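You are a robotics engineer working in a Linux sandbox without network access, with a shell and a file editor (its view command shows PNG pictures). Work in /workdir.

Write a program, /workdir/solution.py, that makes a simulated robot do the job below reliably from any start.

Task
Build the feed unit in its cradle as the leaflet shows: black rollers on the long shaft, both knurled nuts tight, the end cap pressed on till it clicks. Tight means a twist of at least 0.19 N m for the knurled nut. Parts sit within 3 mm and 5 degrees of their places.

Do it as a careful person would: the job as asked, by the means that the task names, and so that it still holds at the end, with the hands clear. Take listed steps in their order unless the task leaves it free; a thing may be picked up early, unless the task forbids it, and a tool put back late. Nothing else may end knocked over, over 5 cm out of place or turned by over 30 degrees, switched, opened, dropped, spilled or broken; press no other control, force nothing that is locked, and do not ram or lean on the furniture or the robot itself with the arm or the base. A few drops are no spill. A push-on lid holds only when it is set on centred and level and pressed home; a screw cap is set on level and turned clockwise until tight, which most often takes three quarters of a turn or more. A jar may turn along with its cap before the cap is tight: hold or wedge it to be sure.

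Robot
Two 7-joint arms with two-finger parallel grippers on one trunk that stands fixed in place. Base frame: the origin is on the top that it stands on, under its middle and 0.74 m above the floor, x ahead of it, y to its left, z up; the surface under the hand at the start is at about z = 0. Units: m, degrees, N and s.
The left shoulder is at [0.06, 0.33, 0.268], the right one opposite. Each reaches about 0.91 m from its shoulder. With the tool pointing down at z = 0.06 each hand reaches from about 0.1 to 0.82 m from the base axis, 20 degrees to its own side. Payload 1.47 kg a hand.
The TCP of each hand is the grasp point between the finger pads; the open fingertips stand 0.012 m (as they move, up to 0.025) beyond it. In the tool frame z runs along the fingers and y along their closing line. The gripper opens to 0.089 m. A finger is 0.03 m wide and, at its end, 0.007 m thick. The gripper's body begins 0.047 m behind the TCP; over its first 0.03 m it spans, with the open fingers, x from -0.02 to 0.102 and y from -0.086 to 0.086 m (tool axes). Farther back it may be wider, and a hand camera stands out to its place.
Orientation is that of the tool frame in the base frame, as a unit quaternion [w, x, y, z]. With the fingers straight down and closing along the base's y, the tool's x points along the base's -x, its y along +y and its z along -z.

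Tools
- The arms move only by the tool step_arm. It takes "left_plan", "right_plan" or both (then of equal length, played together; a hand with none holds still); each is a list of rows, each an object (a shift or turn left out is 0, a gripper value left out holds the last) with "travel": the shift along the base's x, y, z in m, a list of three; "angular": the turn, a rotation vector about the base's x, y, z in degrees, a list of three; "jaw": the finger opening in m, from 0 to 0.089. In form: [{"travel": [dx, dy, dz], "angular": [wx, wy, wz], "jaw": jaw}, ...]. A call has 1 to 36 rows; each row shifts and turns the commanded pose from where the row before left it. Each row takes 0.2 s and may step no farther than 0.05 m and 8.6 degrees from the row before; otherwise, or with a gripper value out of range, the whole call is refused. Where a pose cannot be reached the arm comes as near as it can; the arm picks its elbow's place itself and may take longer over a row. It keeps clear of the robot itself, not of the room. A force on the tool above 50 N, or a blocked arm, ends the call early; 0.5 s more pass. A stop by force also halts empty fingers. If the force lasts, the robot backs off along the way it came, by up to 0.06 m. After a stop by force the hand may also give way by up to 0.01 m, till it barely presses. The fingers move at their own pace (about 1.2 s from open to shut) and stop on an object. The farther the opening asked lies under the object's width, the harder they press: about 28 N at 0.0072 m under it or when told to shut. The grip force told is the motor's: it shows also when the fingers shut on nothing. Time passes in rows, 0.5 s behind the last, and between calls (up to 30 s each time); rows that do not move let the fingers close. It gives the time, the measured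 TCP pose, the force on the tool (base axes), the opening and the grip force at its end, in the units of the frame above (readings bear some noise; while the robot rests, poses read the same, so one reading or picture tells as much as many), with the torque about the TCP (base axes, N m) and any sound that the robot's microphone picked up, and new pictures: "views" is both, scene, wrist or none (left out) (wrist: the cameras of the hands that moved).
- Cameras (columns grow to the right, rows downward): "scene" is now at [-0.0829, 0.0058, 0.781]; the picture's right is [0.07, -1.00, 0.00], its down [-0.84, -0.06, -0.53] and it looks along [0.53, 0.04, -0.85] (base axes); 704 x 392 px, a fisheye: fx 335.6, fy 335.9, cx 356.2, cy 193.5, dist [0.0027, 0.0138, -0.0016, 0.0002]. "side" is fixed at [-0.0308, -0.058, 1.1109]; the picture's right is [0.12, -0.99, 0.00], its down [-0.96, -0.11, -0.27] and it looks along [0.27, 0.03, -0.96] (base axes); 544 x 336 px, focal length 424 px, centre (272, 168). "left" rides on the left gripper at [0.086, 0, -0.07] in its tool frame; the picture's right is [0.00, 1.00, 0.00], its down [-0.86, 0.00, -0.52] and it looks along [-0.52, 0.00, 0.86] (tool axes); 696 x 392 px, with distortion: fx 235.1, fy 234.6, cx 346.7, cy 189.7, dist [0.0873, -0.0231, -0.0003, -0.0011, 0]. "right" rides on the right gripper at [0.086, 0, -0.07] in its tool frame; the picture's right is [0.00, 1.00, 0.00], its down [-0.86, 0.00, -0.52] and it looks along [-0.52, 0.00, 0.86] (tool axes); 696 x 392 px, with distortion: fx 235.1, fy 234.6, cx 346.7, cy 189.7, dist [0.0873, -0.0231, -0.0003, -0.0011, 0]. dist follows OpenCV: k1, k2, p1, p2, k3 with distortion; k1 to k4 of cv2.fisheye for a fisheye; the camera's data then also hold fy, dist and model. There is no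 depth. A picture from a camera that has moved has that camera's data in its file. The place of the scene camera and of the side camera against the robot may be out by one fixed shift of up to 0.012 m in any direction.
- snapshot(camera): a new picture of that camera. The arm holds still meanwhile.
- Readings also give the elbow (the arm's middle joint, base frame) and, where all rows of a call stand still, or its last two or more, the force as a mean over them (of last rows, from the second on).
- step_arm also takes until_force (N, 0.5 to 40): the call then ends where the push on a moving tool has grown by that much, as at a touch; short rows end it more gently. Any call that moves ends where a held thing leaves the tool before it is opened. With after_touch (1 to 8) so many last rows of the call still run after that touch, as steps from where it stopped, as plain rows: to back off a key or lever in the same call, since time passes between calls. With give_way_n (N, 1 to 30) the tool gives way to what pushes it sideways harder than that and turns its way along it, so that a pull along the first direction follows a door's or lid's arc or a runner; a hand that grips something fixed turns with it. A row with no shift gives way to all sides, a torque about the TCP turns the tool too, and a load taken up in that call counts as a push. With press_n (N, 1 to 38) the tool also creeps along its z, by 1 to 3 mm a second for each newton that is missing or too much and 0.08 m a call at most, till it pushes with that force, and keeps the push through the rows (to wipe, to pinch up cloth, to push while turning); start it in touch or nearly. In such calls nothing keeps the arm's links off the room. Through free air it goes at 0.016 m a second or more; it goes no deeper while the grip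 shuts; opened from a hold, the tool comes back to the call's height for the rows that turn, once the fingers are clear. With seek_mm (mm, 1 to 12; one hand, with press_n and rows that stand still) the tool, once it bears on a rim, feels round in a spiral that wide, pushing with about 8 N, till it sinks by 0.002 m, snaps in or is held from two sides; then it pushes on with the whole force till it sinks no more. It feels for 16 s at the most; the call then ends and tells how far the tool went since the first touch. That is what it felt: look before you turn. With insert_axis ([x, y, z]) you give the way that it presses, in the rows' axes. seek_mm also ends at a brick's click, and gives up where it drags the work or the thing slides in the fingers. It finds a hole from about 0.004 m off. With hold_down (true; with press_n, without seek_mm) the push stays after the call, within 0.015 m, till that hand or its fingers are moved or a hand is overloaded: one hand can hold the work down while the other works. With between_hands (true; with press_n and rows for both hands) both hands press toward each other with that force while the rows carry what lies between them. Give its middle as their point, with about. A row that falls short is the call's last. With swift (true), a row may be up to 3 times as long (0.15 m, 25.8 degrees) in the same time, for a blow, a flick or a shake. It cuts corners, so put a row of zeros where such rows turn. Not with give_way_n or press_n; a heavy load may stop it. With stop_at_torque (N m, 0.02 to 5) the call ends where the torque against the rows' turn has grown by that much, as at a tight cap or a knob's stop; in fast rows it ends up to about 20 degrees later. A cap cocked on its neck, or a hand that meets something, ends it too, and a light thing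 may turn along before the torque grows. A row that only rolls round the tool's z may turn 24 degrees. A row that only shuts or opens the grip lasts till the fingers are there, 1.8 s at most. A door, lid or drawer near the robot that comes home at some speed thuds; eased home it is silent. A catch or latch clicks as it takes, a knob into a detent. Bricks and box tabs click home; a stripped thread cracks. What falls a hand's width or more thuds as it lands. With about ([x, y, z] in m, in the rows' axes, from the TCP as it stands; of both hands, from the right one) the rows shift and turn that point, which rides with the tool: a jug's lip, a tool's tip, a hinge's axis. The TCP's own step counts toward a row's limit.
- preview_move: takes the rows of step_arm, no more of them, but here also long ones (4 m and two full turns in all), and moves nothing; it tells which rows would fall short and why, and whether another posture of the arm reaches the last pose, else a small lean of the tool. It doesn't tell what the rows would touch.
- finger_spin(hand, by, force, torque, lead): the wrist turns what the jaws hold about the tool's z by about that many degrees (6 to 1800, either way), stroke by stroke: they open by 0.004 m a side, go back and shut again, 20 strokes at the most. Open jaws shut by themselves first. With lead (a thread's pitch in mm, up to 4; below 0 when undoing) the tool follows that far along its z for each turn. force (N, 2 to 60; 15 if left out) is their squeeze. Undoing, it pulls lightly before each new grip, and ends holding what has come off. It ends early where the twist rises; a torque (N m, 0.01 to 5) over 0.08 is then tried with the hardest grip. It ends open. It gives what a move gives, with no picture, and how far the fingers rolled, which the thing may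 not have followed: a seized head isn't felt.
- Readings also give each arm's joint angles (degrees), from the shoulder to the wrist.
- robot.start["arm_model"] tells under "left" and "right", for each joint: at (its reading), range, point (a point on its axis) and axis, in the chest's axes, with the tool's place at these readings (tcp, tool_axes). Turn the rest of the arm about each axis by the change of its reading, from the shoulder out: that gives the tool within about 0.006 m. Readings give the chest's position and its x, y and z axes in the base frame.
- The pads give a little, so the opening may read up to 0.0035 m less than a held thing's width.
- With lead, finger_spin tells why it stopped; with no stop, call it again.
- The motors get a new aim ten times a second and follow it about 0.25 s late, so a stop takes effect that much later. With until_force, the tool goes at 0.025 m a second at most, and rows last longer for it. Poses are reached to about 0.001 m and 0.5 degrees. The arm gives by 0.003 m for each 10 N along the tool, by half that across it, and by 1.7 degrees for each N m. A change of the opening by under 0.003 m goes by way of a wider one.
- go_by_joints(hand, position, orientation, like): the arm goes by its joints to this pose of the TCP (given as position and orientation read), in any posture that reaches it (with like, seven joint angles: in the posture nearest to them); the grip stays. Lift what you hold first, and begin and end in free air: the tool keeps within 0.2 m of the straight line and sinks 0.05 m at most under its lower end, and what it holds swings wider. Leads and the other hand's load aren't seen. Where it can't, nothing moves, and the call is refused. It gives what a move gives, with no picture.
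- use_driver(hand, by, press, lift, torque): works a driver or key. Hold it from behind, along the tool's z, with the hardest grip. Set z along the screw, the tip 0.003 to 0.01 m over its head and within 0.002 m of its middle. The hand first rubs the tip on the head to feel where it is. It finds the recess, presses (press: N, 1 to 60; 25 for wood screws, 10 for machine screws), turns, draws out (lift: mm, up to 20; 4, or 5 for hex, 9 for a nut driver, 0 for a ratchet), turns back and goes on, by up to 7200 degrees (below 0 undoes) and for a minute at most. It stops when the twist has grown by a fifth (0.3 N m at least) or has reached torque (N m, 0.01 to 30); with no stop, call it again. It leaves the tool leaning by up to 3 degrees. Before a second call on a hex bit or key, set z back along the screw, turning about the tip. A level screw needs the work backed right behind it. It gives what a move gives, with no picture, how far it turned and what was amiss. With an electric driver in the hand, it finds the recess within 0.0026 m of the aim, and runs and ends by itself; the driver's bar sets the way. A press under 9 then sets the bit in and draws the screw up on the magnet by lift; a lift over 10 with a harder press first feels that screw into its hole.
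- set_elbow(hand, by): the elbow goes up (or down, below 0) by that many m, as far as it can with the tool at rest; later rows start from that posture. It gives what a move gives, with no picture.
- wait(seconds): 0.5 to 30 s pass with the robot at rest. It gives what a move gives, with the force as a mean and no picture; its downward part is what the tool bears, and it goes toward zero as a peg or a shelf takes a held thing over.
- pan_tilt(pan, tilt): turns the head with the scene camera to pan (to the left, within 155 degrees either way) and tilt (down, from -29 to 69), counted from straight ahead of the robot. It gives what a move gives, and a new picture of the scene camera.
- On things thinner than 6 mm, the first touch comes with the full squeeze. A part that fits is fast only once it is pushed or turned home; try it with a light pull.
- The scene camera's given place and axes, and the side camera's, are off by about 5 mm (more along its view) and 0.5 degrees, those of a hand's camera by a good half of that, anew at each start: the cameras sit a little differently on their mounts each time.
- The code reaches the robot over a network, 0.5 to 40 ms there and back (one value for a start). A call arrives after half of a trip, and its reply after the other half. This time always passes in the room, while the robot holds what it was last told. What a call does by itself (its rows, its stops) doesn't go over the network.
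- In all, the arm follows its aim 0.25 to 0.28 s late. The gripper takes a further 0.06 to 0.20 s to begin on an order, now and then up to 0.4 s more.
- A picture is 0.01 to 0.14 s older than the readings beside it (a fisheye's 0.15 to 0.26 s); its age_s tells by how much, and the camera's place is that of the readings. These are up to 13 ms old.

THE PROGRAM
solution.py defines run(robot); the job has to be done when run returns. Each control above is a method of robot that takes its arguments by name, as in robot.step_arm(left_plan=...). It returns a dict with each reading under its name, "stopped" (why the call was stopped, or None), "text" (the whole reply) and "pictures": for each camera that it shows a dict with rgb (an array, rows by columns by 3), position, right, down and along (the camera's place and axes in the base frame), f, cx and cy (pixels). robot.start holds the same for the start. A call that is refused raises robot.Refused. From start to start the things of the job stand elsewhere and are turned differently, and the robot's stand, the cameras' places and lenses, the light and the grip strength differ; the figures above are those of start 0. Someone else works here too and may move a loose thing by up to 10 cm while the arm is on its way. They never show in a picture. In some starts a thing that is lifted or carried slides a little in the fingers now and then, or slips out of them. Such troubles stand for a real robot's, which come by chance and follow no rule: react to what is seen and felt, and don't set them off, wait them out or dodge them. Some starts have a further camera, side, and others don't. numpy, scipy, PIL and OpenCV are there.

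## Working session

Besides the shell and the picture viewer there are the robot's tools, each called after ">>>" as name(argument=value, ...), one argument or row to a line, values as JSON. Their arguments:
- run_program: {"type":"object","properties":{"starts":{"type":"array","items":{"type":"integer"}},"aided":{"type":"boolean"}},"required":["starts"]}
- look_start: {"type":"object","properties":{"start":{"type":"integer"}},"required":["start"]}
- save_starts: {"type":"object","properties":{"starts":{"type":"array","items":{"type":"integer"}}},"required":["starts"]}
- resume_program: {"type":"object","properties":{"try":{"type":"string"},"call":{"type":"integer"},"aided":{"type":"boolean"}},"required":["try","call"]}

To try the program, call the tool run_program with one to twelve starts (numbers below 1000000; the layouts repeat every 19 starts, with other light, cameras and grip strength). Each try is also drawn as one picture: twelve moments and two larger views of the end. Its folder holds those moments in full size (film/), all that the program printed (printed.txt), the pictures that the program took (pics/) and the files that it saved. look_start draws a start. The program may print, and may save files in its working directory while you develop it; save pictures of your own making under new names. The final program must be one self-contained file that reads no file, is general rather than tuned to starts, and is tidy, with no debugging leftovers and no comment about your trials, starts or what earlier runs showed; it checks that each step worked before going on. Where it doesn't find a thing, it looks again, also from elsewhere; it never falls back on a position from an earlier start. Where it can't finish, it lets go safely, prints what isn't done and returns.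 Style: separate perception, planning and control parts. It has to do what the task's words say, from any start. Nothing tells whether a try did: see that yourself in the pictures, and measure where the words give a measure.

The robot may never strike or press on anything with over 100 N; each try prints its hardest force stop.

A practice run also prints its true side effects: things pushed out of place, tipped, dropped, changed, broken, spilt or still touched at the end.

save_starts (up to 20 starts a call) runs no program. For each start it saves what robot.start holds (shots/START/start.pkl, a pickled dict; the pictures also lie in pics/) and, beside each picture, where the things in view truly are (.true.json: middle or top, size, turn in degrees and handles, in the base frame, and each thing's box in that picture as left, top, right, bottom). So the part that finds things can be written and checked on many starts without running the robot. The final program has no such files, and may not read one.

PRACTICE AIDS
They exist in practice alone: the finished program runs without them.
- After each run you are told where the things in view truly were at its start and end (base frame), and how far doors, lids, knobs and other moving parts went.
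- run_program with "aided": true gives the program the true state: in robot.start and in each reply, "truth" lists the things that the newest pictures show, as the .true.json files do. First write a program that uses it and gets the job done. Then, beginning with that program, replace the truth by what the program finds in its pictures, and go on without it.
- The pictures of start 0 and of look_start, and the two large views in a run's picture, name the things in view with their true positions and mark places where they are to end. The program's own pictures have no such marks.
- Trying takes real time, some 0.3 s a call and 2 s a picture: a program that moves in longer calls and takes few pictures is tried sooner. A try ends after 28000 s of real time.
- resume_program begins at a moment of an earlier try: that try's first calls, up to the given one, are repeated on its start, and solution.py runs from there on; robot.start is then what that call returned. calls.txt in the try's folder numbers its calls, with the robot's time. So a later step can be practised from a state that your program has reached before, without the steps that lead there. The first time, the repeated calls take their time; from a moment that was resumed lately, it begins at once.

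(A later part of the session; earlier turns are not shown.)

```bash
cd /workdir/dev; cat mk.sh build.sh h.py
```

```text
cd /workdir/dev; sh build.sh; (cat sol.py; sed "s/__OPT__/dict($1)/" h.py) > ../solution.py; python -m pyflakes sol.py 2>/dev/null; python -c "import sol"
cd /workdir/dev; cat src/*.py > sol.py

# ---- dev harness ----
import pickle,time,sys,traceback
np.set_printoptions(precision=1,suppress=True,linewidth=200)
OPT=dict(steps=20,nuts=True,drops={},slides={})
OPT.update(__OPT__)
class Proxy:
    def __init__(s,r): s.r=r; s.start=r.start; s.Refused=r.Refused; s.n=0; s.f=open('trace.txt','w'); s.truth=[]; s.clock=0; s.hook=None; s.joints=[]
    def __getattr__(s,name):
        def call(**kw):
            if s.hook: s.hook(name,kw)
            rep=getattr(s.r,name)(**kw); s.n+=1; s.clock=rep.get('clock',s.clock)
            if name=='snapshot': s.truth=rep.get('truth') or []
            h=kw.get('hand') or ('left' if 'left_plan' in kw else 'right' if 'right_plan' in kw else None)
            o={k:v for k,v in kw.items() if not k.endswith('plan') and k!='insert_axis'}
            if h and h+'_position' in rep:
                print(s.n,rep['clock'],name[:4],h[0],len(kw.get(h+'_plan',[])),o or '',np.array(rep[h+'_position'])*1000,rep[h+'_wrist_force'],rep[h+'_gripper_width'],str(rep['stopped'] or '').split('): ')[-1][:60],rep.get('heard',''),rep.get('fingers rolled',''),file=s.f,flush=True)
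                if 'out of reach' in rep['text']: print('# REACH',rep[h+'_joint angles'],rep[h+'_elbow'],rep['text'][max(0,rep['text'].index('out of reach')-80):][:330].replace('\n',' '),file=s.f)
                s.joints.append((s.n,h,rep[h+'_joint angles'],rep[h+'_position'],rep[h+'_orientation'],rep[h+'_elbow'],rep[h+'_wrist_force'],rep[h+'_moment'],rep[h+'_gripper_width']))
            elif name!='wait': print(s.n,name,o,file=s.f)
            return rep
        return call
_run=run
def run(robot):
    P=Proxy(robot); G=globals(); rec=[]; rng=np.random.default_rng(int(abs(robot.start['pictures']['left']['rgb'].sum())))
    def log(*a): print('#',P.n,*a,file=P.f,flush=True)
    def T(t): return (t.kind.name,t.place,t.axes,t.score)
    def true_near(t):
        tr=P.truth['things'] if isinstance(P.truth,dict) else P.truth
        c=t.point(up=0.054) if t.kind is FRAME else t.middle
        tr=[x for x in tr if x['name'].split()[-1]==t.kind.name.split()[-1]]
        if not tr: return None
        x=min(tr,key=lambda x:np.linalg.norm(np.array(x['centre'])-c)); return np.r_[(x['centre']-c)*1000,x.get('tilt',0)]
    def wrapf(owner,name,before=None,after=None):
        f=owner[name] if isinstance(owner,dict) else getattr(owner,name)
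        static=not isinstance(owner,dict) and isinstance(owner.__dict__[name],staticmethod)
        def g(*a,**k):
            if before: before(*a,**k)
            r=f(*a,**k)
            if after: after(r,*a,**k)
            return r
        owner.__setitem__(name,g) if isinstance(owner,dict) else setattr(owner,name,staticmethod(g) if static else g)
    B=[]
    wrapf(Builder,'build',lambda b:B.append(b))
    def seen(r,t,v,*a,**k):
        who=sys._getframe(2).f_code.co_name
        if who=='seen_at_seat': return
        log('SEEN',who,t.kind.name,(r.place-t.place)*1000,'%.2f'%r.score,'true',true_near(t))
        rec.append(dict(n=P.n,who=who,thing=T(t),seen=T(r),eye=(v.eye,v.axes),true=true_near(t),step=len(B[0].bench.built),pose=[tuple(a.pose) for a in B[0].arms if not a.parked]))
    for nm in ('seen_close','seen_in_hand','seen_at_seat'):
        if nm in G: wrapf(G,nm,after=seen)
    def exam(r,g,vs,fl):
        log('EXAM',g.kind.name,g.middle*1000,'%.2f'%g.score,'->',r.middle*1000,'lean %.0f score %.2f'%(r.lean,r.score),'true',true_near(r))
        rec.append(dict(n=P.n,who='exam',thing=T(g),seen=T(r),views=[(v.n,v.eye,v.axes) for v in vs],true=true_near(r),things=[(t.kind and t.kind.name,t.place,t.axes) for t in B[0].scout.bench.things]))
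    wrapf(G,'examine',after=exam)
    def tumb(r,k,vs,*a):
        log('TUMB',k.name,[(np.round(t.middle*1000),round(float(t.score),2)) for t in r[:4]])
        rec.append(dict(n=P.n,who='tumb',kind=k.name,views=[(v.n,v.eye,v.axes,v.earlier and v.earlier.n) for v in vs],truth=sum([v.truth for v in vs],[]),things=[(t.kind and t.kind.name,t.place,t.axes) for t in B[0].scout.bench.things]))
    wrapf(G,'find_tumbled',after=tumb)
    def looked(v,a): v.n=P.n; v.truth=list(P.truth['things'] if isinstance(P.truth,dict) else P.truth)
    wrapf(Arm,'look',after=looked)
    tilt=lambda p: round(np.degrees(np.arcsin(-p.axes[2,0])))
    wrapf(Builder,'take',lambda b,p:log('TAKE',len(b.bench.built),p.thing.kind.name,p.arm.name,'fit' if p.fits else 'aside','cost %.1f'%p.cost,p.thing.place*1000,'lean %.0f'%p.thing.lean,'tilt',tilt(p.start),tilt(p.goal),'roll',round(roll_of(p.start,p.arm.shoulder)),round(roll_of(p.goal,p.arm.shoulder)),'t',P.clock))
    def rel(a):
        b=B[0].bench; st=STEPS[len(b.built)]; return (a.load.place-b.cradle.point(st.along))*1000 if a.held else a.pose.place*1000
    wrapf(Arm,'feel_down',after=lambda r,a,*x:log('DOWN',rel(a),r))
    wrapf(Arm,'stir',after=lambda r,a:log('STIR',rel(a)))
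    wrapf(Scout,'survey',after=lambda b,s:log('SURVEY',b.cradle.place*1000,'%.2f'%b.cradle.yaw,len(b.loose),[a.mount*1000 for a in s.arms]))
    wrapf(Scout,'search',lambda s:log('SEARCH',[k.name for k in s.bench.lacking]))
    Trouble.__init__=lambda s,m:(log('TROUBLE',m),Exception.__init__(s,m))[1]
    Defeat.__init__=lambda s,m:(log('DEFEAT',m),Exception.__init__(s,m))[1]
    def after_fit(r,b,plan,st):
        a=plan.arm; t=b.bench.in_place(st)
        def seat_low(): seen_close(t,a.look(),1.5*MM)
        def seat_high(): seen_close(t,a.look(),1.5*MM)
        seat_low(); a.move(raised(a.pose,0.19)); seat_high()
    if OPT.get('seatlook'): wrapf(Builder,'fit',after=after_fit)
    def do(b,st):
        if len(b.bench.built)>=OPT['steps']: raise Defeat('dev end')
    wrapf(Builder,'do',do)
    if not OPT['nuts']:
        STEPS[:]=[s for s in STEPS if s.kind is not NUT]
    drops=dict(OPT['drops']) if isinstance(OPT['drops'],dict) else {int(k):1 for k in rng.choice(OPT['among'],OPT['drops'],replace=False)}
    def carry(a,*x):
        i=len(B[0].bench.built)
        if rng.random()<drops.pop(i,0):
            def hook(name,kw):
                rows=kw[a.name+'_plan']; k=rng.integers(1,len(rows)); P.hook=None; log('DROP',a.held.kind.name,k,len(rows))
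                robot.step_arm(**{a.name+'_plan':rows[:k]+[dict(r,jaw=a.held_width+0.005) for r in rows[k:k+3]]}); P.n+=1
                rows[:]=[{'jaw':0.0}]
            P.hook=hook
    wrapf(Arm,'carry',carry)
    try: _run(P)
    except Exception: log('CRASH',traceback.format_exc()); print('CRASH')
    pickle.dump(rec,open('rec.pkl','wb')); pickle.dump(P.joints,open('joints.pkl','wb'))
    log('END',len(B[0].bench.built) if B and B[0].bench else None,P.clock); print('\n'*3000)
```

```bash
cd /workdir/dev; sed -n 1,340p src/b_see.py
```

```text
# ======================================================================================================================
# Perception
# ======================================================================================================================

class Thing:
    """A part and its pose: the middle of its underside and its axes."""

    def __init__(self, kind, place, axes=np.eye(3), score=0.0):
        self.kind, self.place, self.axes, self.score = kind, np.array(place, float), axes, score

    @property
    def yaw(self):
        return heading(self.axes[:, 0])

    @classmethod
    def tumbled(cls, kind, middle, axis, score=0.0):
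        """A turned part given by its middle and the direction from its underside to its top."""
        axis = unit(np.asarray(axis))
        level = unit(np.cross(UP + [1e-6, 0, 0], axis))
        return cls(kind, middle - axis * kind.height / 2, np.c_[np.cross(level, axis), level, axis], score)

    @property
    def middle(self):
        return self.point(up=self.kind.height / 2)

    @property
    def lean(self):
        return float(np.degrees(np.arccos(np.clip(self.axes[2, 2], -1, 1))))

    def extent(self):
        """The heights of a turned part's lowest and highest points."""
        heights = self.place[2] + self.kind.steps[:, 1:] * self.axes[2, 2]
        spread = self.kind.steps[:, :1] * np.hypot(*self.axes[:2, 2])
        return (heights - spread).min(), (heights + spread).max()

    def point(self, along=0.0, across=0.0, up=0.0):
        return self.place + self.axes @ [along, across, up]

    def moved(self, dx=0.0, dy=0.0, dyaw=0.0):
        return Thing(self.kind, self.place + [dx, dy, 0], turn_z(dyaw) @ self.axes if dyaw else self.axes, self.score)


def edge_field(rgb):
    """For each pixel a complex number: the strength of the edge there, from 0 to 1, at twice its normal's angle."""
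    dx, dy = (cv2.Sobel(rgb, cv2.CV_32F, *order) / 4 for order in ((1, 0), (0, 1)))
    xx, yy, xy = (np.einsum("ijk,ijk->ij", a, b) for a, b in ((dx, dx), (dy, dy), (dx, dy)))
    return (xx - yy + 2j * xy) / (xx + yy + 12 ** 2)


class View:
    """A hand camera's picture. mount corrects the camera's stated pose: a shift and a turn in its own axes."""

    def __init__(self, picture, mount=np.zeros(6)):
        self.rgb = picture["rgb"].astype(np.float32)
        u, _, vt = np.linalg.svd(np.array([picture["right"], picture["down"], picture["along"]], float).T)
        self.stated = np.array(picture["position"], float), u @ vt
        self.focal = np.array([picture["f"], picture.get("fy", picture["f"])])
        self.centre = np.array([picture["cx"], picture["cy"]])
        self.distortion = np.array(picture.get("dist", np.zeros(5)), float)
        self.eye = self.axes = None
        self.earlier = None
        self.remount(mount)

    def remount(self, mount):
        eye, axes = self.stated
        self.eye, self.axes = eye + axes @ mount[:3], axes @ Rotation.from_rotvec(mount[3:]).as_matrix()

    def project(self, points):
        local = (np.asarray(points) - self.eye) @ self.axes
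        depth = np.maximum(local[..., 2], 1e-3)
        x, y = local[..., 0] / depth, local[..., 1] / depth
        k1, k2, p1, p2, k3 = self.distortion
        r2 = np.minimum(x * x + y * y, 3.0)
        gain = 1 + r2 * (k1 + r2 * (k2 + r2 * k3))
        bent = np.stack([x * gain + 2 * p1 * x * y + p2 * (r2 + 2 * x * x),
                         y * gain + 2 * p2 * x * y + p1 * (r2 + 2 * y * y)], -1)
        return bent * self.focal + self.centre

    def shows(self, points, past_fingers=True):
        """Which points lie in the picture and, if asked, clear of the open fingers."""
        pixels = self.project(points)
        inside = np.all((pixels > 3) & (pixels < np.array(self.rgb.shape[1::-1]) - 4), axis=-1)
        x, y = np.moveaxis((pixels - self.centre) / self.focal, -1, 0)
        fingers = (y > 0.12) & (abs(x) > 0.34) & (abs(x) < 0.50 + 0.9 * y) | (y > 0.75)
        return inside & ~fingers if past_fingers else inside

    def overlooks(self, points):
        """Which points show steeply enough from above to be judged."""
        rays = np.asarray(points) - self.eye
        return self.shows(points) & (np.linalg.norm(rays[..., :2], axis=-1) < -1.3 * rays[..., 2])

    def changes(self):
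        """From 0 to 1 for each pixel: how much it differs from an earlier view from the same place, if there is one."""
        if self.earlier is None:
            return np.ones(self.rgb.shape[:2], np.float32)
        now, then = (np.log(cv2.GaussianBlur(view.rgb, (0, 0), 0.8) + 20) for view in (self, self.earlier))
        then, square = then + np.median(now - then, axis=(0, 1)), np.ones((5, 5))
        beyond = np.maximum(now - cv2.dilate(then, square), cv2.erode(then, square) - now).max(axis=-1)
        return cv2.dilate(np.clip(beyond / 0.12 - 0.4, 0, 1), square, iterations=2)

    def features(self):
        """For each pixel that has changed: its edge (two numbers) and how much it looks like bright steel."""
        edges = (edge_field(self.rgb) + edge_field(self.hues.rgb)) / 2
        steel = np.maximum(self.rgb.min(axis=-1) - 1.5 * np.ptp(self.rgb, axis=-1), 0) / 255
        return np.dstack([edges.real, edges.imag, steel]) * self.changes[..., None]

    def hues(self):
        """The same view with the brightness taken out, so that gleams and shadows make no edges."""
        view = copy.copy(self)
        smooth = cv2.GaussianBlur(self.rgb, (0, 0), 0.6) + 8
        view.rgb = 300 * smooth / smooth.sum(axis=-1, keepdims=True)
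        return view

    def sample(self, pixels):
        grid = pixels.reshape(-1, pixels.shape[-2], 2).astype(np.float32)
        values = cv2.remap(self.rgb, grid, None, cv2.INTER_CUBIC, borderMode=cv2.BORDER_REPLICATE)
        return values.reshape(pixels.shape[:-1] + (3,))

    def colours(self, points):
        return self.sample(self.project(points))

    def normals(self, points, tangents):
        along = unit(self.project(points + 1e-4 * tangents) - self.project(points))
        return np.stack([along[..., 1], -along[..., 0]], -1)

    def nearest_edges(self, points, tangents, reach):
        """For each outline point, the strongest edge within reach pixels across it: pixel, normal and strength."""
        pixels, normals = self.project(points), self.normals(points, tangents)
        offsets = np.arange(-reach - 1.0, reach + 1.01, 0.25)
        profile = self.sample(pixels[:, None] + offsets[:, None] * normals[:, None])
        step = np.linalg.norm(profile[:, 6:] - profile[:, :-6], axis=-1)
        before, here, after, offsets = step[:, :-2], step[:, 1:-1], step[:, 2:], offsets[4:-4]
        peaks = here * ((here >= before) & (here > after))
        best = np.arange(len(points)), np.argmax(peaks * np.exp(-0.5 * (offsets / reach) ** 2), axis=1)
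        bend = np.maximum(2 * here[best] - before[best] - after[best], 1e-6)
        found = offsets[best[1]] + np.clip(0.125 * (after[best] - before[best]) / bend, -0.125, 0.125)
        return pixels + found[:, None] * normals, normals, peaks[best]

    def edge_support(self, points, tangents):
        """From 0 to 1 for each outline point: how clearly an edge runs through it in the outline's direction."""
        pixels, normals = self.project(points), self.normals(points, tangents)
        along = normals[..., ::-1] * [1, -1]
        across_step, along_step = (np.linalg.norm(self.sample(pixels + d) - self.sample(pixels - d), axis=-1)
                                   for d in (normals, along))
        return np.maximum(across_step - along_step, 0) / (across_step + 12)


def circle(radius, z=0.0, count=40, x=0.0, y=0.0):
    """Points and tangents of a level circle."""
    angles = np.linspace(0, 2 * np.pi, count, endpoint=False)
    cos, sin, zero = np.cos(angles), np.sin(angles), np.zeros(count)
    return np.stack([x + radius * cos, y + radius * sin, zero + z], 1), np.stack([-sin, cos, zero], 1)


def line(start, end, spacing):
    """Points and tangents of a straight edge."""
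    start, end = np.array(start, float), np.array(end, float)
    count = max(1, int(np.linalg.norm(end - start) / spacing))
    return start + np.outer((np.arange(count) + 0.5) / count, end - start), np.tile(unit(end - start), (count, 1))


def joined(pieces):
    return tuple(np.concatenate(column) for column in zip(*pieces))


def flanks(radius, low, high, eye, spacing, x=0.0):
    """The two side edges of an upright cylinder as seen from eye."""
    side = radius * unit(np.array([-eye[1], eye[0] - x, 0.0]))
    return [line(sign * side + [x, 0, low], sign * side + [x, 0, high], spacing) for sign in (1, -1)]


def round_outline(kind, eye):
    """The edges of a turned part that show from eye, in the part's own frame."""
    points, tangents = joined([rims(kind)] + [edge for step in kind.steps for edge in flanks(*step, eye, 2 * MM)])
    rays = unit(eye - points) + 1e-9
    radius, low, high = (kind.steps + 0.5 * MM * np.array([-1, 1, -1])).T[..., None]
    square, mixed = np.sum(rays[:, :2] ** 2, axis=1), np.sum(rays[:, :2] * points[:, :2], axis=1)
    root = np.sqrt(np.maximum(mixed ** 2 - square * (np.sum(points[:, :2] ** 2, axis=1) - radius ** 2), 0))
    ends = (np.array([low, high]) - points[:, 2]) / rays[:, 2]
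    enters = np.maximum(np.maximum((-mixed - root) / square, ends.min(axis=0)), 0)
    visible = np.all(np.minimum((root - mixed) / square, ends.max(axis=0)) <= enters, axis=0)
    return points[visible], tangents[visible]


@functools.lru_cache(maxsize=None)
def rims(kind):
    """The round edges of a turned part: its bore's mouths and its outer corners."""
    chamfer = 0.2 * MM
    pieces = [circle(kind.bore, z, 24) for z in kind.mouths]
    radii = np.r_[0, kind.steps[:, 0], 0]
    for below, above, (radius, low, high) in zip(radii, radii[2:], kind.steps):
        pieces += [circle(radius - chamfer, z, 36)
                   for z, next_radius in ((low + chamfer, below), (high - chamfer, above)) if next_radius < radius]
    return joined(pieces)


def slab_outline(kind, eye):
    """The edges of a flat part that show from eye, in the part's own frame."""
    corners = np.array([[1, 1, 0], [-1, 1, 0], [-1, -1, 0], [1, -1, 0]]) * [kind.length / 2, kind.width / 2, 0]
    pieces = [circle(radius, kind.height, 24, x, y) for x, y, radius in kind.holes]
    for start, end in zip(corners, np.roll(corners, -1, axis=0)):
        pieces.append(line(start + kind.height * UP, end + kind.height * UP, 4 * MM))
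        middle = (start + end) / 2
        if (eye - middle) @ unit(middle) > 0.3 * eye[2]:
            pieces.append(line(start, end, 8 * MM))
    return joined(pieces)


def outline(thing, view):
    """A thing's visible edges in its own frame."""
    eye = (view.eye - thing.place) @ thing.axes
    return (round_outline if isinstance(thing.kind, Round) else slab_outline)(thing.kind, eye)


def in_base(thing, edges):
    return thing.place + edges[0] @ thing.axes.T, edges[1] @ thing.axes.T


def match_edges(thing, view, reach, past_fingers=True):
    """Pairs a thing's outline with edges in the picture. Gives a function from a pose to the misfits in pixels."""
    edges = outline(thing, view)
    points, tangents = in_base(thing, edges)
    found, normals, strength = view.nearest_edges(points, tangents, reach)
    weights = strength / (strength + 20) * view.shows(points, past_fingers)
    return lambda posed: weights * np.sum((view.project(in_base(posed, edges)[0]) - found) * normals, axis=1)


def robust_step(misfit, values, tolerance):
    """One linearised step towards the values with the least misfit, giving little weight to outliers."""
    errors = misfit(values)
    slopes = np.stack([(misfit(values + nudge) - errors) / 0.02 for nudge in 0.02 * np.eye(len(values))], 1)
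    step = np.zeros(len(values))
    for scale in tolerance * np.array([8, 4, 2, 1, 1, 1]):
        weighted = slopes.T / (1 + ((errors + slopes @ step) / scale) ** 2)
        step = -np.linalg.solve(weighted @ slopes + 0.01 * np.eye(len(values)), weighted @ errors)
    return values + step


def fit_pose(views, pose_of, freedoms, reaches=(3, 2, 1.5), past_fingers=True):
    """Adjusts the values that pose_of turns into a Thing (in mm or degrees) until its outline lies on edges."""
    values = np.zeros(freedoms)
    for reach in reaches:
        misfits = [match_edges(pose_of(values), view, reach, past_fingers) for view in views]
        values = robust_step(lambda v: np.concatenate([misfit(pose_of(v)) for misfit in misfits]), values, 0.15 * reach)
    thing = pose_of(values)
    thing.score = np.mean([agreement(thing, view, past_fingers) for view in views])
    return thing


def agreement(thing, view, past_fingers=True):
    """From 0 to 1: how much of a thing's outline the picture bears out. Edges of one direction alone count for little."""
    points, tangents = in_base(thing, outline(thing, view))
    shown = view.shows(points, past_fingers)
    found, normals, strength = view.nearest_edges(points, tangents, 1.5)
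    close = np.exp(-0.5 * np.sum((found - view.project(points)) ** 2, axis=1)) * (strength > 0)
    borne = np.linalg.det(normals.T * (close * view.edge_support(points, tangents) * shown) @ normals)
    return float(np.sqrt(abs(borne) / (np.linalg.det(normals.T @ normals) + 1e-6)) / max(shown.mean(), 0.7))


def support(thing, view, shifts=np.zeros(3)):
    """From 0 to 1, for each of the shifts: how clearly edges run along the thing's outline when it is shifted so."""
    points, tangents = in_base(thing, outline(thing, view))
    return view.edge_support(points + shifts[..., None, :], tangents).mean(axis=-1)


def fit_on_table(thing, views, **options):
    """Refines where a thing stands, keeping its height."""
    if isinstance(thing.kind, Round):
        return fit_pose(views, lambda v: thing.moved(*v * MM), 2, **options)
    return fit_pose(views, lambda v: thing.moved(v[0] * MM, v[1] * MM, v[2]), 3, **options)


def seen_close(thing, view, reach=3 * MM):
    """Where a thing that is at or between the fingers shows, within reach of where it is thought to be."""
    shifts = lattice([-reach, -reach, 0], [reach, reach, 0], reach / 6)
    best = shifts[np.argmax(support(thing, view, shifts))]
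    return fit_on_table(thing.moved(*best[:2]), [view], reaches=(2, 1.5), past_fingers=False)


def seen_at_seat(thing, view):
    """How well a view from across the cradle bears out a part in the unit. A bare bush has much a spacer's outline."""
    kind, seen = thing.kind, seen_close(thing, view, 1.5 * MM)
    if kind is SPACER:
        ring = thing.place + circle((kind.radius + kind.bore) / 2, kind.height)[0]
        face = np.median(view.colours(ring[(ring - thing.place) @ at_height(view.eye - thing.place, 0) > 0]), axis=0) + 1
        seen.score *= not is_colour_of(BUSH, face, face)
    seen.score *= apart(seen.place, thing.place) < 3.5 * MM
    return seen


class EdgeMap:
    """The edges that several views show on the level plane at height z, as seen from straight above.

    Edges that truly lie on the plane add up over the views while all others wash out.
    """

    def __init__(self, views, z, cell, middle, half):
        counts = [cv2.getOptimalDFTSize(int(2 * h / cell)) for h in np.broadcast_to(half, 2)]
        ticks = [centre + cell * (np.arange(count) - count / 2) for centre, count in zip(middle, counts)]
        self.points, self.cell = np.stack(np.meshgrid(*ticks, z), -1)[:, :, 0].astype(np.float32), cell
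        total, seen = 0, 0
        for view in views:
            valid = view.overlooks(self.points)
            total, seen = total + valid * edge_field(view.colours(self.points)), seen + valid
        self.spectrum = np.fft.fft2(total / np.maximum(seen, 1))

    def response(self, points, tangents):
        """For each cell, how well the edges round it follow this level outline."""
        stencil = np.zeros(self.spectrum.shape, complex)
        columns, rows = np.round(points[:, :2] / self.cell).astype(int).T
        np.add.at(stencil, (rows, columns), (tangents[:, 1] - 1j * tangents[:, 0]) ** 2 / len(points))
        return np.fft.ifft2(self.spectrum * np.conj(np.fft.fft2(stencil))).real

    @staticmethod
    def peaks(response, least, count):
        tops = np.argwhere((response == cv2.dilate(response, np.ones((11, 11)))) & (response > least))
        return sorted(map(tuple, tops), key=lambda cell: -response[cell])[:count]


def median_colour(view, thing, edges):
    return np.median(view.colours(in_base(thing, edges)[0]), axis=0) + 1


def is_colour_of(kind, face, bench):
    """Whether a turned part of this kind could have that colour, judged against the bench where lightness matters."""
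    light, green, blue = face.mean() / bench.mean(), face[1] / face[0], face[2] / face[0]
    grey = 0.83 < green < 1.15 and 0.72 < blue < 1.25
    pale = light > 1.25 or face.mean() > 190
    return {BUSH: green < 0.9 and green - blue > 0.15,
            PULLEY: green - blue > 0.1,
            CAP: green < 0.82 and green - blue < 0.15,
            BLACK_ROLLER: grey and not pale,
            WHITE_ROLLER: grey and pale}.get(kind, grey and light > 0.65)


def colour_fits(thing, view):
    """Whether the top of an upright thing has its kind's colour, and a dark bore where there should be one."""
```

```bash
cd /workdir/dev; sed -n 341,655p src/b_see.py
```

```text
    kind = thing.kind
    bench = median_colour(view, thing, circle(kind.radius + 15 * MM))
    if isinstance(kind, Slab):
        face = median_colour(view, thing, circle(0.4 * kind.width, kind.height))
        greener = face[1] / face[0] - bench[1] / bench[0]
        return face.mean() < 1.1 * bench.mean() and face[1] < 1.2 * face[0] if kind in (HOLDER, BLOCK) else greener > 0.1
    face = median_colour(view, thing, circle((kind.radius + kind.bore) / 2, kind.height))
    hollow = median_colour(view, thing, circle(kind.bore / 2.5, kind.height)).mean() < 0.8 * face.mean()
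    return is_colour_of(kind, face, bench) and (kind is WHITE_ROLLER or hollow == (kind.height in kind.mouths))


def judged(thing, views):
    """Refines a candidate in the views that overlook it, and scores it by the better half of them."""
    views = [view for view in views if view.overlooks(thing.point(up=thing.kind.height))]
    fitting = [view for view in views if colour_fits(thing, view)]
    if not fitting:
        return Thing(thing.kind, thing.place, thing.axes)
    thing = fit_on_table(thing, fitting)
    scores = sorted((agreement(thing, view) * (1 if view in fitting else 0.4) for view in views), reverse=True)
    thing.score = np.mean(scores[:len(views) // 2 + 1])
    return thing


def best_apart(things):
    """The things, best first, without those that overlap a better one."""
    kept = []
    for thing in sorted(things, key=lambda t: -t.score):
        if all(apart(thing.place, other.place) > 0.8 * min(thing.kind.radius + other.kind.radius, 0.05) for other in kept):
            kept.append(thing)
    return kept


def find_round_parts(views, middle, half, kinds=SMALL_PARTS):
    """The small parts that stand upright on the bench within half of middle."""
    found = []
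    for height in {kind.height for kind in kinds}:
        edges = EdgeMap(views, height - 0.3 * MM, 1.2 * MM, middle, half)
        for kind in (kind for kind in kinds if kind.height == height):
            face = [circle(kind.radius, count=120)] + [circle(kind.bore, count=80)] * (kind.height in kind.mouths)
            found += [judged(Thing(kind, at_height(edges.points[cell], 0)), views)
                      for cell in edges.peaks(edges.response(*joined(face)), 0.2, 16)]
    return best_apart(thing for thing in found if thing.score > 0.28)


def find_slabs(views, kind, middle, half):
    """The flat parts of one kind that lie on the bench within half of middle."""
    edges = EdgeMap(views, kind.height, 2.5 * MM, middle, np.add(half, kind.radius))
    points, tangents = slab_outline(kind, UP)
    turns = [turn_z(yaw) for yaw in np.arange(0, 180, 2.5)]
    responses = np.array([edges.response(points @ turn.T, tangents @ turn.T) for turn in turns])
    best_turn = responses.argmax(axis=0)
    found = [judged(Thing(kind, at_height(edges.points[cell], 0), turns[best_turn[cell]]), views)
             for cell in edges.peaks(responses.max(axis=0), 0.25, 6)]
    return best_apart(thing for thing in found if thing.score > 0.36)


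def directions(step, steepest=90):
    """Unit vectors about step degrees apart, up to steepest degrees above and below the level."""
    rises = np.linspace(-steepest, steepest, 1 + 2 * round(steepest / step))
    return [turn_z(yaw) @ turn_y(-rise)[:, 0] for rise in rises
            for yaw in np.linspace(0, 360, 1 + int(359 / step * np.cos(np.radians(rise))), endpoint=False)]


def lattice(low, high, cell):
    return np.stack(np.meshgrid(*(np.arange(a, b + cell / 2, cell) for a, b in zip(low, high))), -1).reshape(-1, len(low))


def outline_responses(things, view, middles, cell):
    """How well the picture bears out each thing's outline (rows) when it is shifted to each of the middles."""
    centre, shown = things[0].middle, view.shows(middles)
    if not shown.any():
        return np.zeros((len(things), len(middles))), shown
    pixel = (centre - view.eye) @ view.axes[:, 2] / view.focal[0]
    scale = min(1.0, 1.4 * pixel / cell)
    margin = 2 + int(0.8 * things[0].kind.size * scale / pixel)
    pixels = np.round((view.project(np.where(shown[:, None], middles, middles[shown][0])) + 0.5) * scale - 0.5).astype(int)
    (left, top), (right, bottom) = pixels.min(axis=0), pixels.max(axis=0) + 2 * margin + 1
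    field = cv2.resize(view.features, None, fx=scale, fy=scale, interpolation=cv2.INTER_AREA)
    field = np.pad(field, ((margin, margin + 1), (margin, margin + 1), (0, 0)))[top:bottom, left:right]
    responses = []
    for thing in things:
        points, tangents = in_base(thing, outline(thing, view))
        x, y = view.normals(points, tangents).T
        weights = np.c_[x * x - y * y, 2 * x * y, 0 * x] / len(points)
        if thing.kind.slender:
            axis = line(thing.place, thing.point(up=thing.kind.height), 2 * MM)[0]
            aside = 8 * MM * unit(np.cross(thing.axes[:, 2], centre - view.eye))
            points = np.concatenate([points, axis, axis + aside, axis - aside])
            weights = np.concatenate([weights, np.outer(np.repeat([0.6, -0.3, -0.3], len(axis)) / len(axis), [0, 0, 1])])
        columns, rows = np.clip(np.round((view.project(points) - view.project(centre)) * scale), -margin, margin).T
        stencil = np.zeros((2 * margin + 1, 2 * margin + 1, 3), np.float32)
        np.add.at(stencil, (margin + rows.astype(int), margin + columns.astype(int)), weights)
        response = cv2.matchTemplate(field, stencil, cv2.TM_CCORR)
        responses.append(response[pixels[:, 1] - top, pixels[:, 0] - left] * shown)
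    return np.array(responses), shown


def likely_poses(kind, views, middles, cell, axes, floors):
    """A turned part's best pose for each axis, best first. floors: how high it could rest at each of the middles."""
    things = [Thing.tumbled(kind, middles.mean(axis=0), axis) for axis in axes]
    total, seen = map(sum, zip(*(outline_responses(things, view, middles, cell) for view in views)))
    gaps = middles[:, 2] - np.array([thing.middle[2] - thing.extent()[0] for thing in things])[:, None]
    slack = 1.5 * MM + cell / 2
    scores = total / (seen + 1) * ((gaps > -slack) & (gaps < floors(middles) + slack))
    return [Thing.tumbled(kind, middles[scores[best].argmax()], axes[best], scores[best].max())
            for best in np.argsort(-scores.max(axis=1))[:20]]


def fit_tumbled(thing, views, floors):
    """Refines the whole pose of a turned part, and marks it down for the views that show another colour."""
    def pose_of(values):
        return Thing.tumbled(thing.kind, thing.middle + values[:3] * MM, thing.axes @ [*values[3:] * MM, thing.kind.size / 2])

    views = [view for view in views if view.shows(thing.middle)]
    if len(views) < 2:
        return pose_of(np.zeros(5))
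    fitted = fit_pose(views + [view.hues for view in views], pose_of, 5)
    if not -2.5 * MM < fitted.extent()[0] < floors(fitted.middle[None])[0] + 3.5 * MM:
        fitted.score *= 0.7 * (floors(fitted.middle[None])[0] >= 0)
    radius, low, high = max(thing.kind.steps, key=lambda step: step[0])
    surface = joined([circle(0.8 * radius, z, 16) for z in np.linspace(low, high, 4)])
    around = Thing(None, fitted.middle), circle(thing.kind.size + 20 * MM)
    shade = 1.0 if thing.kind in (BLACK_ROLLER, WHITE_ROLLER) else 0.6
    fitted.score *= 0.3 + 0.7 * np.sqrt(np.mean([
        is_colour_of(thing.kind, median_colour(view, fitted, surface), shade * median_colour(view, *around))
        for view in views]))
    return fitted


def fit_shaft(rough, views, floors):
    """Refines a lying shaft's rough pose, and settles which end is which."""
    kind, cell = rough.kind, 1.5 * MM
    axes = np.array([rough.axes @ [*np.radians(nudge), 1] for nudge in lattice([-9, -4.5], [9, 4.5], 1.5)])
    middles = rough.middle + lattice([-6 * cell, -4 * cell, -12 * cell], [6 * cell, 4 * cell, 12 * cell], cell) @ rough.axes.T
    best = max((fit_tumbled(thing, views, floors) for way in (1, -1)
                for thing in likely_poses(kind, views, middles, cell, way * axes, floors)[:3]), key=lambda thing: thing.score)
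    either_way = [Thing.tumbled(kind, best.middle + slide * best.axes[:, 2], way * best.axes[:, 2], best.score)
                  for way in (1, -1) for slide in np.arange(-3, 3.1, 0.25) * MM]
    return max(either_way, key=lambda thing: sum(support(thing, view) for view in views))


def examine(guess, views, floors):
    """How a turned part lies near a guess at it, from close views that stand round it."""
    kind, cell = guess.kind, min(guess.kind.size / 20, 4 * MM)
    span = [0.4 * kind.size + 4 * MM] * 2 + [0.015]
    rough = likely_poses(kind, views, lattice(guess.middle - span, guess.middle + span, cell), cell,
                         directions(5, 25) if kind.slender else directions(15), floors)
    if kind.slender:
        found = [fit_shaft(thing, views, floors) for thing in best_apart(rough)[:3]]
    else:
        found = [fit_tumbled(thing, views, floors) for thing in [guess] + rough[:12]]
    return max(found, key=lambda thing: thing.score)


def find_tumbled(kind, views, middle, half, floors):
    """Guesses at where a turned part lies, any way up, within half of middle; the likeliest first."""
    tile, cell = 0.08, max(2 * MM, kind.size / 35)
    axes = directions(4, 0)[:45] if kind.slender else directions(20, 0) + directions(45)
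    found = []
    for x, y in lattice(np.subtract(middle[:2], half) + tile / 2, np.add(middle[:2], half), tile):
        low, high = np.array([x - tile / 2, y - tile / 2, 4 * MM]), np.array([x + tile / 2, y + tile / 2, 4 * MM])
        high[2] += floors(lattice(low, high, 0.01)).max(initial=0) + max(kind.radius, 10 * MM)
        over = sorted((view for view in views if view.overlooks(np.array([x, y, 0]))),
                      key=lambda view: np.linalg.norm(view.eye - [x, y, 0]))[:4]
        if len(over) > 1:
            for rough in best_apart(likely_poses(kind, over, lattice(low, high, cell), cell, axes, floors))[:3]:
                if rough.score > 0.04:
                    found.append(fit_tumbled(rough, over, floors))
                    found[-1].score = np.sqrt(found[-1].score * rough.score)
    return best_apart(found)


def upright_support(views, foot, radius, low, high):
    """From 0 to 1: how clearly the views show the sides of an upright rod between two heights."""
    supports = []
    for view in views:
        points, tangents = joined(flanks(radius, low, high, view.eye - foot, 2 * MM))
        if view.shows(foot + points).all():
            supports.append(view.edge_support(foot + points, tangents).mean())
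    return np.mean(supports) if supports else 0.0


def frame_or_plate(thing, views):
    """The lower frame and the top plate share their outline; one has posts where the other has holes."""
    views = [view for view in views if view.overlooks(thing.place)]
    posts = np.mean([upright_support(views, thing.point(along), 4 * MM, 88 * MM, top) for along, _, top, _ in FRAME.posts])
    mouths = in_base(thing, joined([circle(radius, PLATE.height, 24, along) for along, _, radius in PLATE.holes[2:]]))
    holes = np.mean(np.concatenate([view.edge_support(*mouths)[view.shows(mouths[0])] for view in views]))
    thing.kind = FRAME if posts > holes - 0.25 else PLATE
    return thing


def shafts_in(holder, views):
    """The shafts that stand in the holder."""
    shafts = []
    for foot in (holder.point(way * HOLDER_SOCKET, 0, HOLDER_FLOOR) for way in (1, -1)):
        body = upright_support(views, foot, SHORT_SHAFT.radius, 25 * MM, 80 * MM)
        top = upright_support(views, foot, ROD_END.radius, SHORT_SHAFT.height + 6 * MM, LONG_SHAFT.height)
        if body > 0.25:
            shafts.append(Thing(LONG_SHAFT if top > 0.55 * body else SHORT_SHAFT, foot, score=body))
    return shafts


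def find_leaflet(views, cradle):
    """The middle of the leaflet's lower edge: where the bench behind the cradle gives way to pale card."""
    def paleness(inside, outside):
        steps = [np.tanh((view.colours(inside) - view.colours(outside)).mean(-1) / 40) * view.shows(inside)
                 for view in views]
        return np.mean(steps, axis=(0, 2))

    axes = turn_z(wrap(cradle.yaw - 90, 180))
    ahead, left, _ = axes.T
    starts = cradle.place + np.outer(np.arange(0.10, 0.36, 2 * MM), ahead)
    edge = starts[:, None] + np.outer(np.linspace(-0.15, 0.15, 40), left)
    start = starts[np.argmax(paleness(edge + 3 * MM * ahead, edge - 4 * MM * ahead))]
    middles = start + np.outer(np.arange(-0.2, 0.2, 2 * MM), left)
    slope = middles[:, None] + np.outer(np.linspace(0.005, 0.12, 30), UP + LEAFLET_LEAN * ahead)
    sides = sum(paleness(slope + way * (LEAFLET_WIDTH / 2 - 3 * MM), slope + way * (LEAFLET_WIDTH / 2 + 5 * MM))
                for way in (left, -left))
    return Thing(None, middles[np.argmax(sides)], axes)


def calibrate(sightings, things, mount):
    """Finds how a camera sits on its mount, and refines the things, from their outlines in that camera's views.

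    Each sighting is (view, index into things, the thing's pose as it seems in that view). Gives (mount, things).
    """
    views = {view for view, _, _ in sightings}

    def apply(values):
        for view in views:
            view.remount(values[:6] * MM)
        return [thing.moved(dx * MM, dy * MM, dyaw * isinstance(thing.kind, Slab))
                for thing, (dx, dy, dyaw) in zip(things, values[6:].reshape(-1, 3))]

    def misfit(values):
        posed = apply(values)
        return np.concatenate([match(posed[index]) for match, (_, index, _) in zip(matches, sightings)]
                              + [0.03 * values[:6]])

    solution = np.r_[mount / MM, np.zeros(3 * len(things))]
    for reach in (3, 2, 1.5, 1.5):
        matches = [match_edges(seeming, view, reach) for view, _, seeming in sightings]
        solution = robust_step(misfit, solution, 0.15 * reach)
        refined = apply(solution)
        sightings = [(view, index, refined[index]) for view, index, _ in sightings]
    return solution[:6] * MM, refined


def at_rest(thing):
    """A fallen part's pose with the noise taken out: on the bench, and upright or level, where it nearly is."""
    kind, axis = thing.kind, thing.axes[:, 2]
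    if kind.reversible and axis[2] < 0:
        axis = -axis
    if abs(wrap(thing.lean, 180)) < 14:
        axis = UP * np.sign(axis[2])
    elif abs(axis[2]) * kind.size < 3 * MM:
        axis = at_height(axis, 0)
    thing = Thing.tumbled(kind, thing.middle, axis, thing.score)
    if thing.extent()[0] < 3.5 * MM:
        thing.place[2] -= thing.extent()[0]
    return thing


class Bench:
    """What is known to stand on the bench: fixtures and other people's things, the unit so far, and loose parts."""

    SPREAD = 0.36, 0.44

    def __init__(self, cradle):
        self.cradle = cradle if cradle.axes[1, 0] > 0 else cradle.moved(dyaw=180)
        self.fixtures, self.built, self.loose = [self.cradle], [], []

    @property
    def things(self):
        return self.fixtures + self.built + self.loose

    def in_place(self, step):
        return Thing(step.kind, self.cradle.point(step.along, 0, step.seat), self.cradle.axes)

    def lacks(self, kind):
        return sum(step.kind is kind for step in STEPS[len(self.built):]) > sum(part.kind is kind for part in self.loose)

    @property
    def lacking(self):
        return [kind for kind in dict.fromkeys(step.kind for step in STEPS) if self.lacks(kind)]

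    def is_new(self, thing):
        """Whether a thing stands where nothing is known to be."""
        def covers(known):
            along, across, _ = np.abs((thing.middle - known.place) @ known.axes)
            if isinstance(known.kind, Slab):
                return known.kind is not HOLDER and along < known.kind.length / 2 and across < known.kind.width / 2
            return known.kind is not None and apart(thing.middle, known.middle) < 0.012

        return not any(covers(known) for known in self.things)

    def update(self, views):
        """Renews the fixtures and forgets the parts that are gone. Gives the upright parts that are new, best first."""
        middle = self.cradle.place
        holders = [(shafts_in(holder, views), holder) for holder in find_slabs(views, HOLDER, middle, self.SPREAD)]
        shafts, holder = max(holders, key=lambda pair: sum(shaft.score for shaft in pair[0]), default=([], None))
        fixtures = [find_leaflet(views, self.cradle)] + find_slabs(views, BLOCK, middle, self.SPREAD)[:1] + [holder] * bool(shafts)
        self.fixtures = fixtures + [old for old in self.fixtures if all(old.kind is not new.kind for new in fixtures)]
        found = (shafts + find_round_parts(views, middle, self.SPREAD)
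                 + [frame_or_plate(slab, views) for slab in find_slabs(views, PLATE, middle, self.SPREAD)])

        def still_there(part):
            seen = shafts if part.kind.slender else [judged(part, views)]
            return any(other.score > 0.22 and apart(other.place, part.place) < 4 * MM for other in seen)

        self.loose = [part for part in self.loose
                      if part.lean > 1 or sum(view.overlooks(part.place) for view in views) < 3 or still_there(part)]
        return sorted(filter(self.is_new, found), key=lambda part: 4 * max(0, apart(part.place, middle) - 0.36) - part.score)
```

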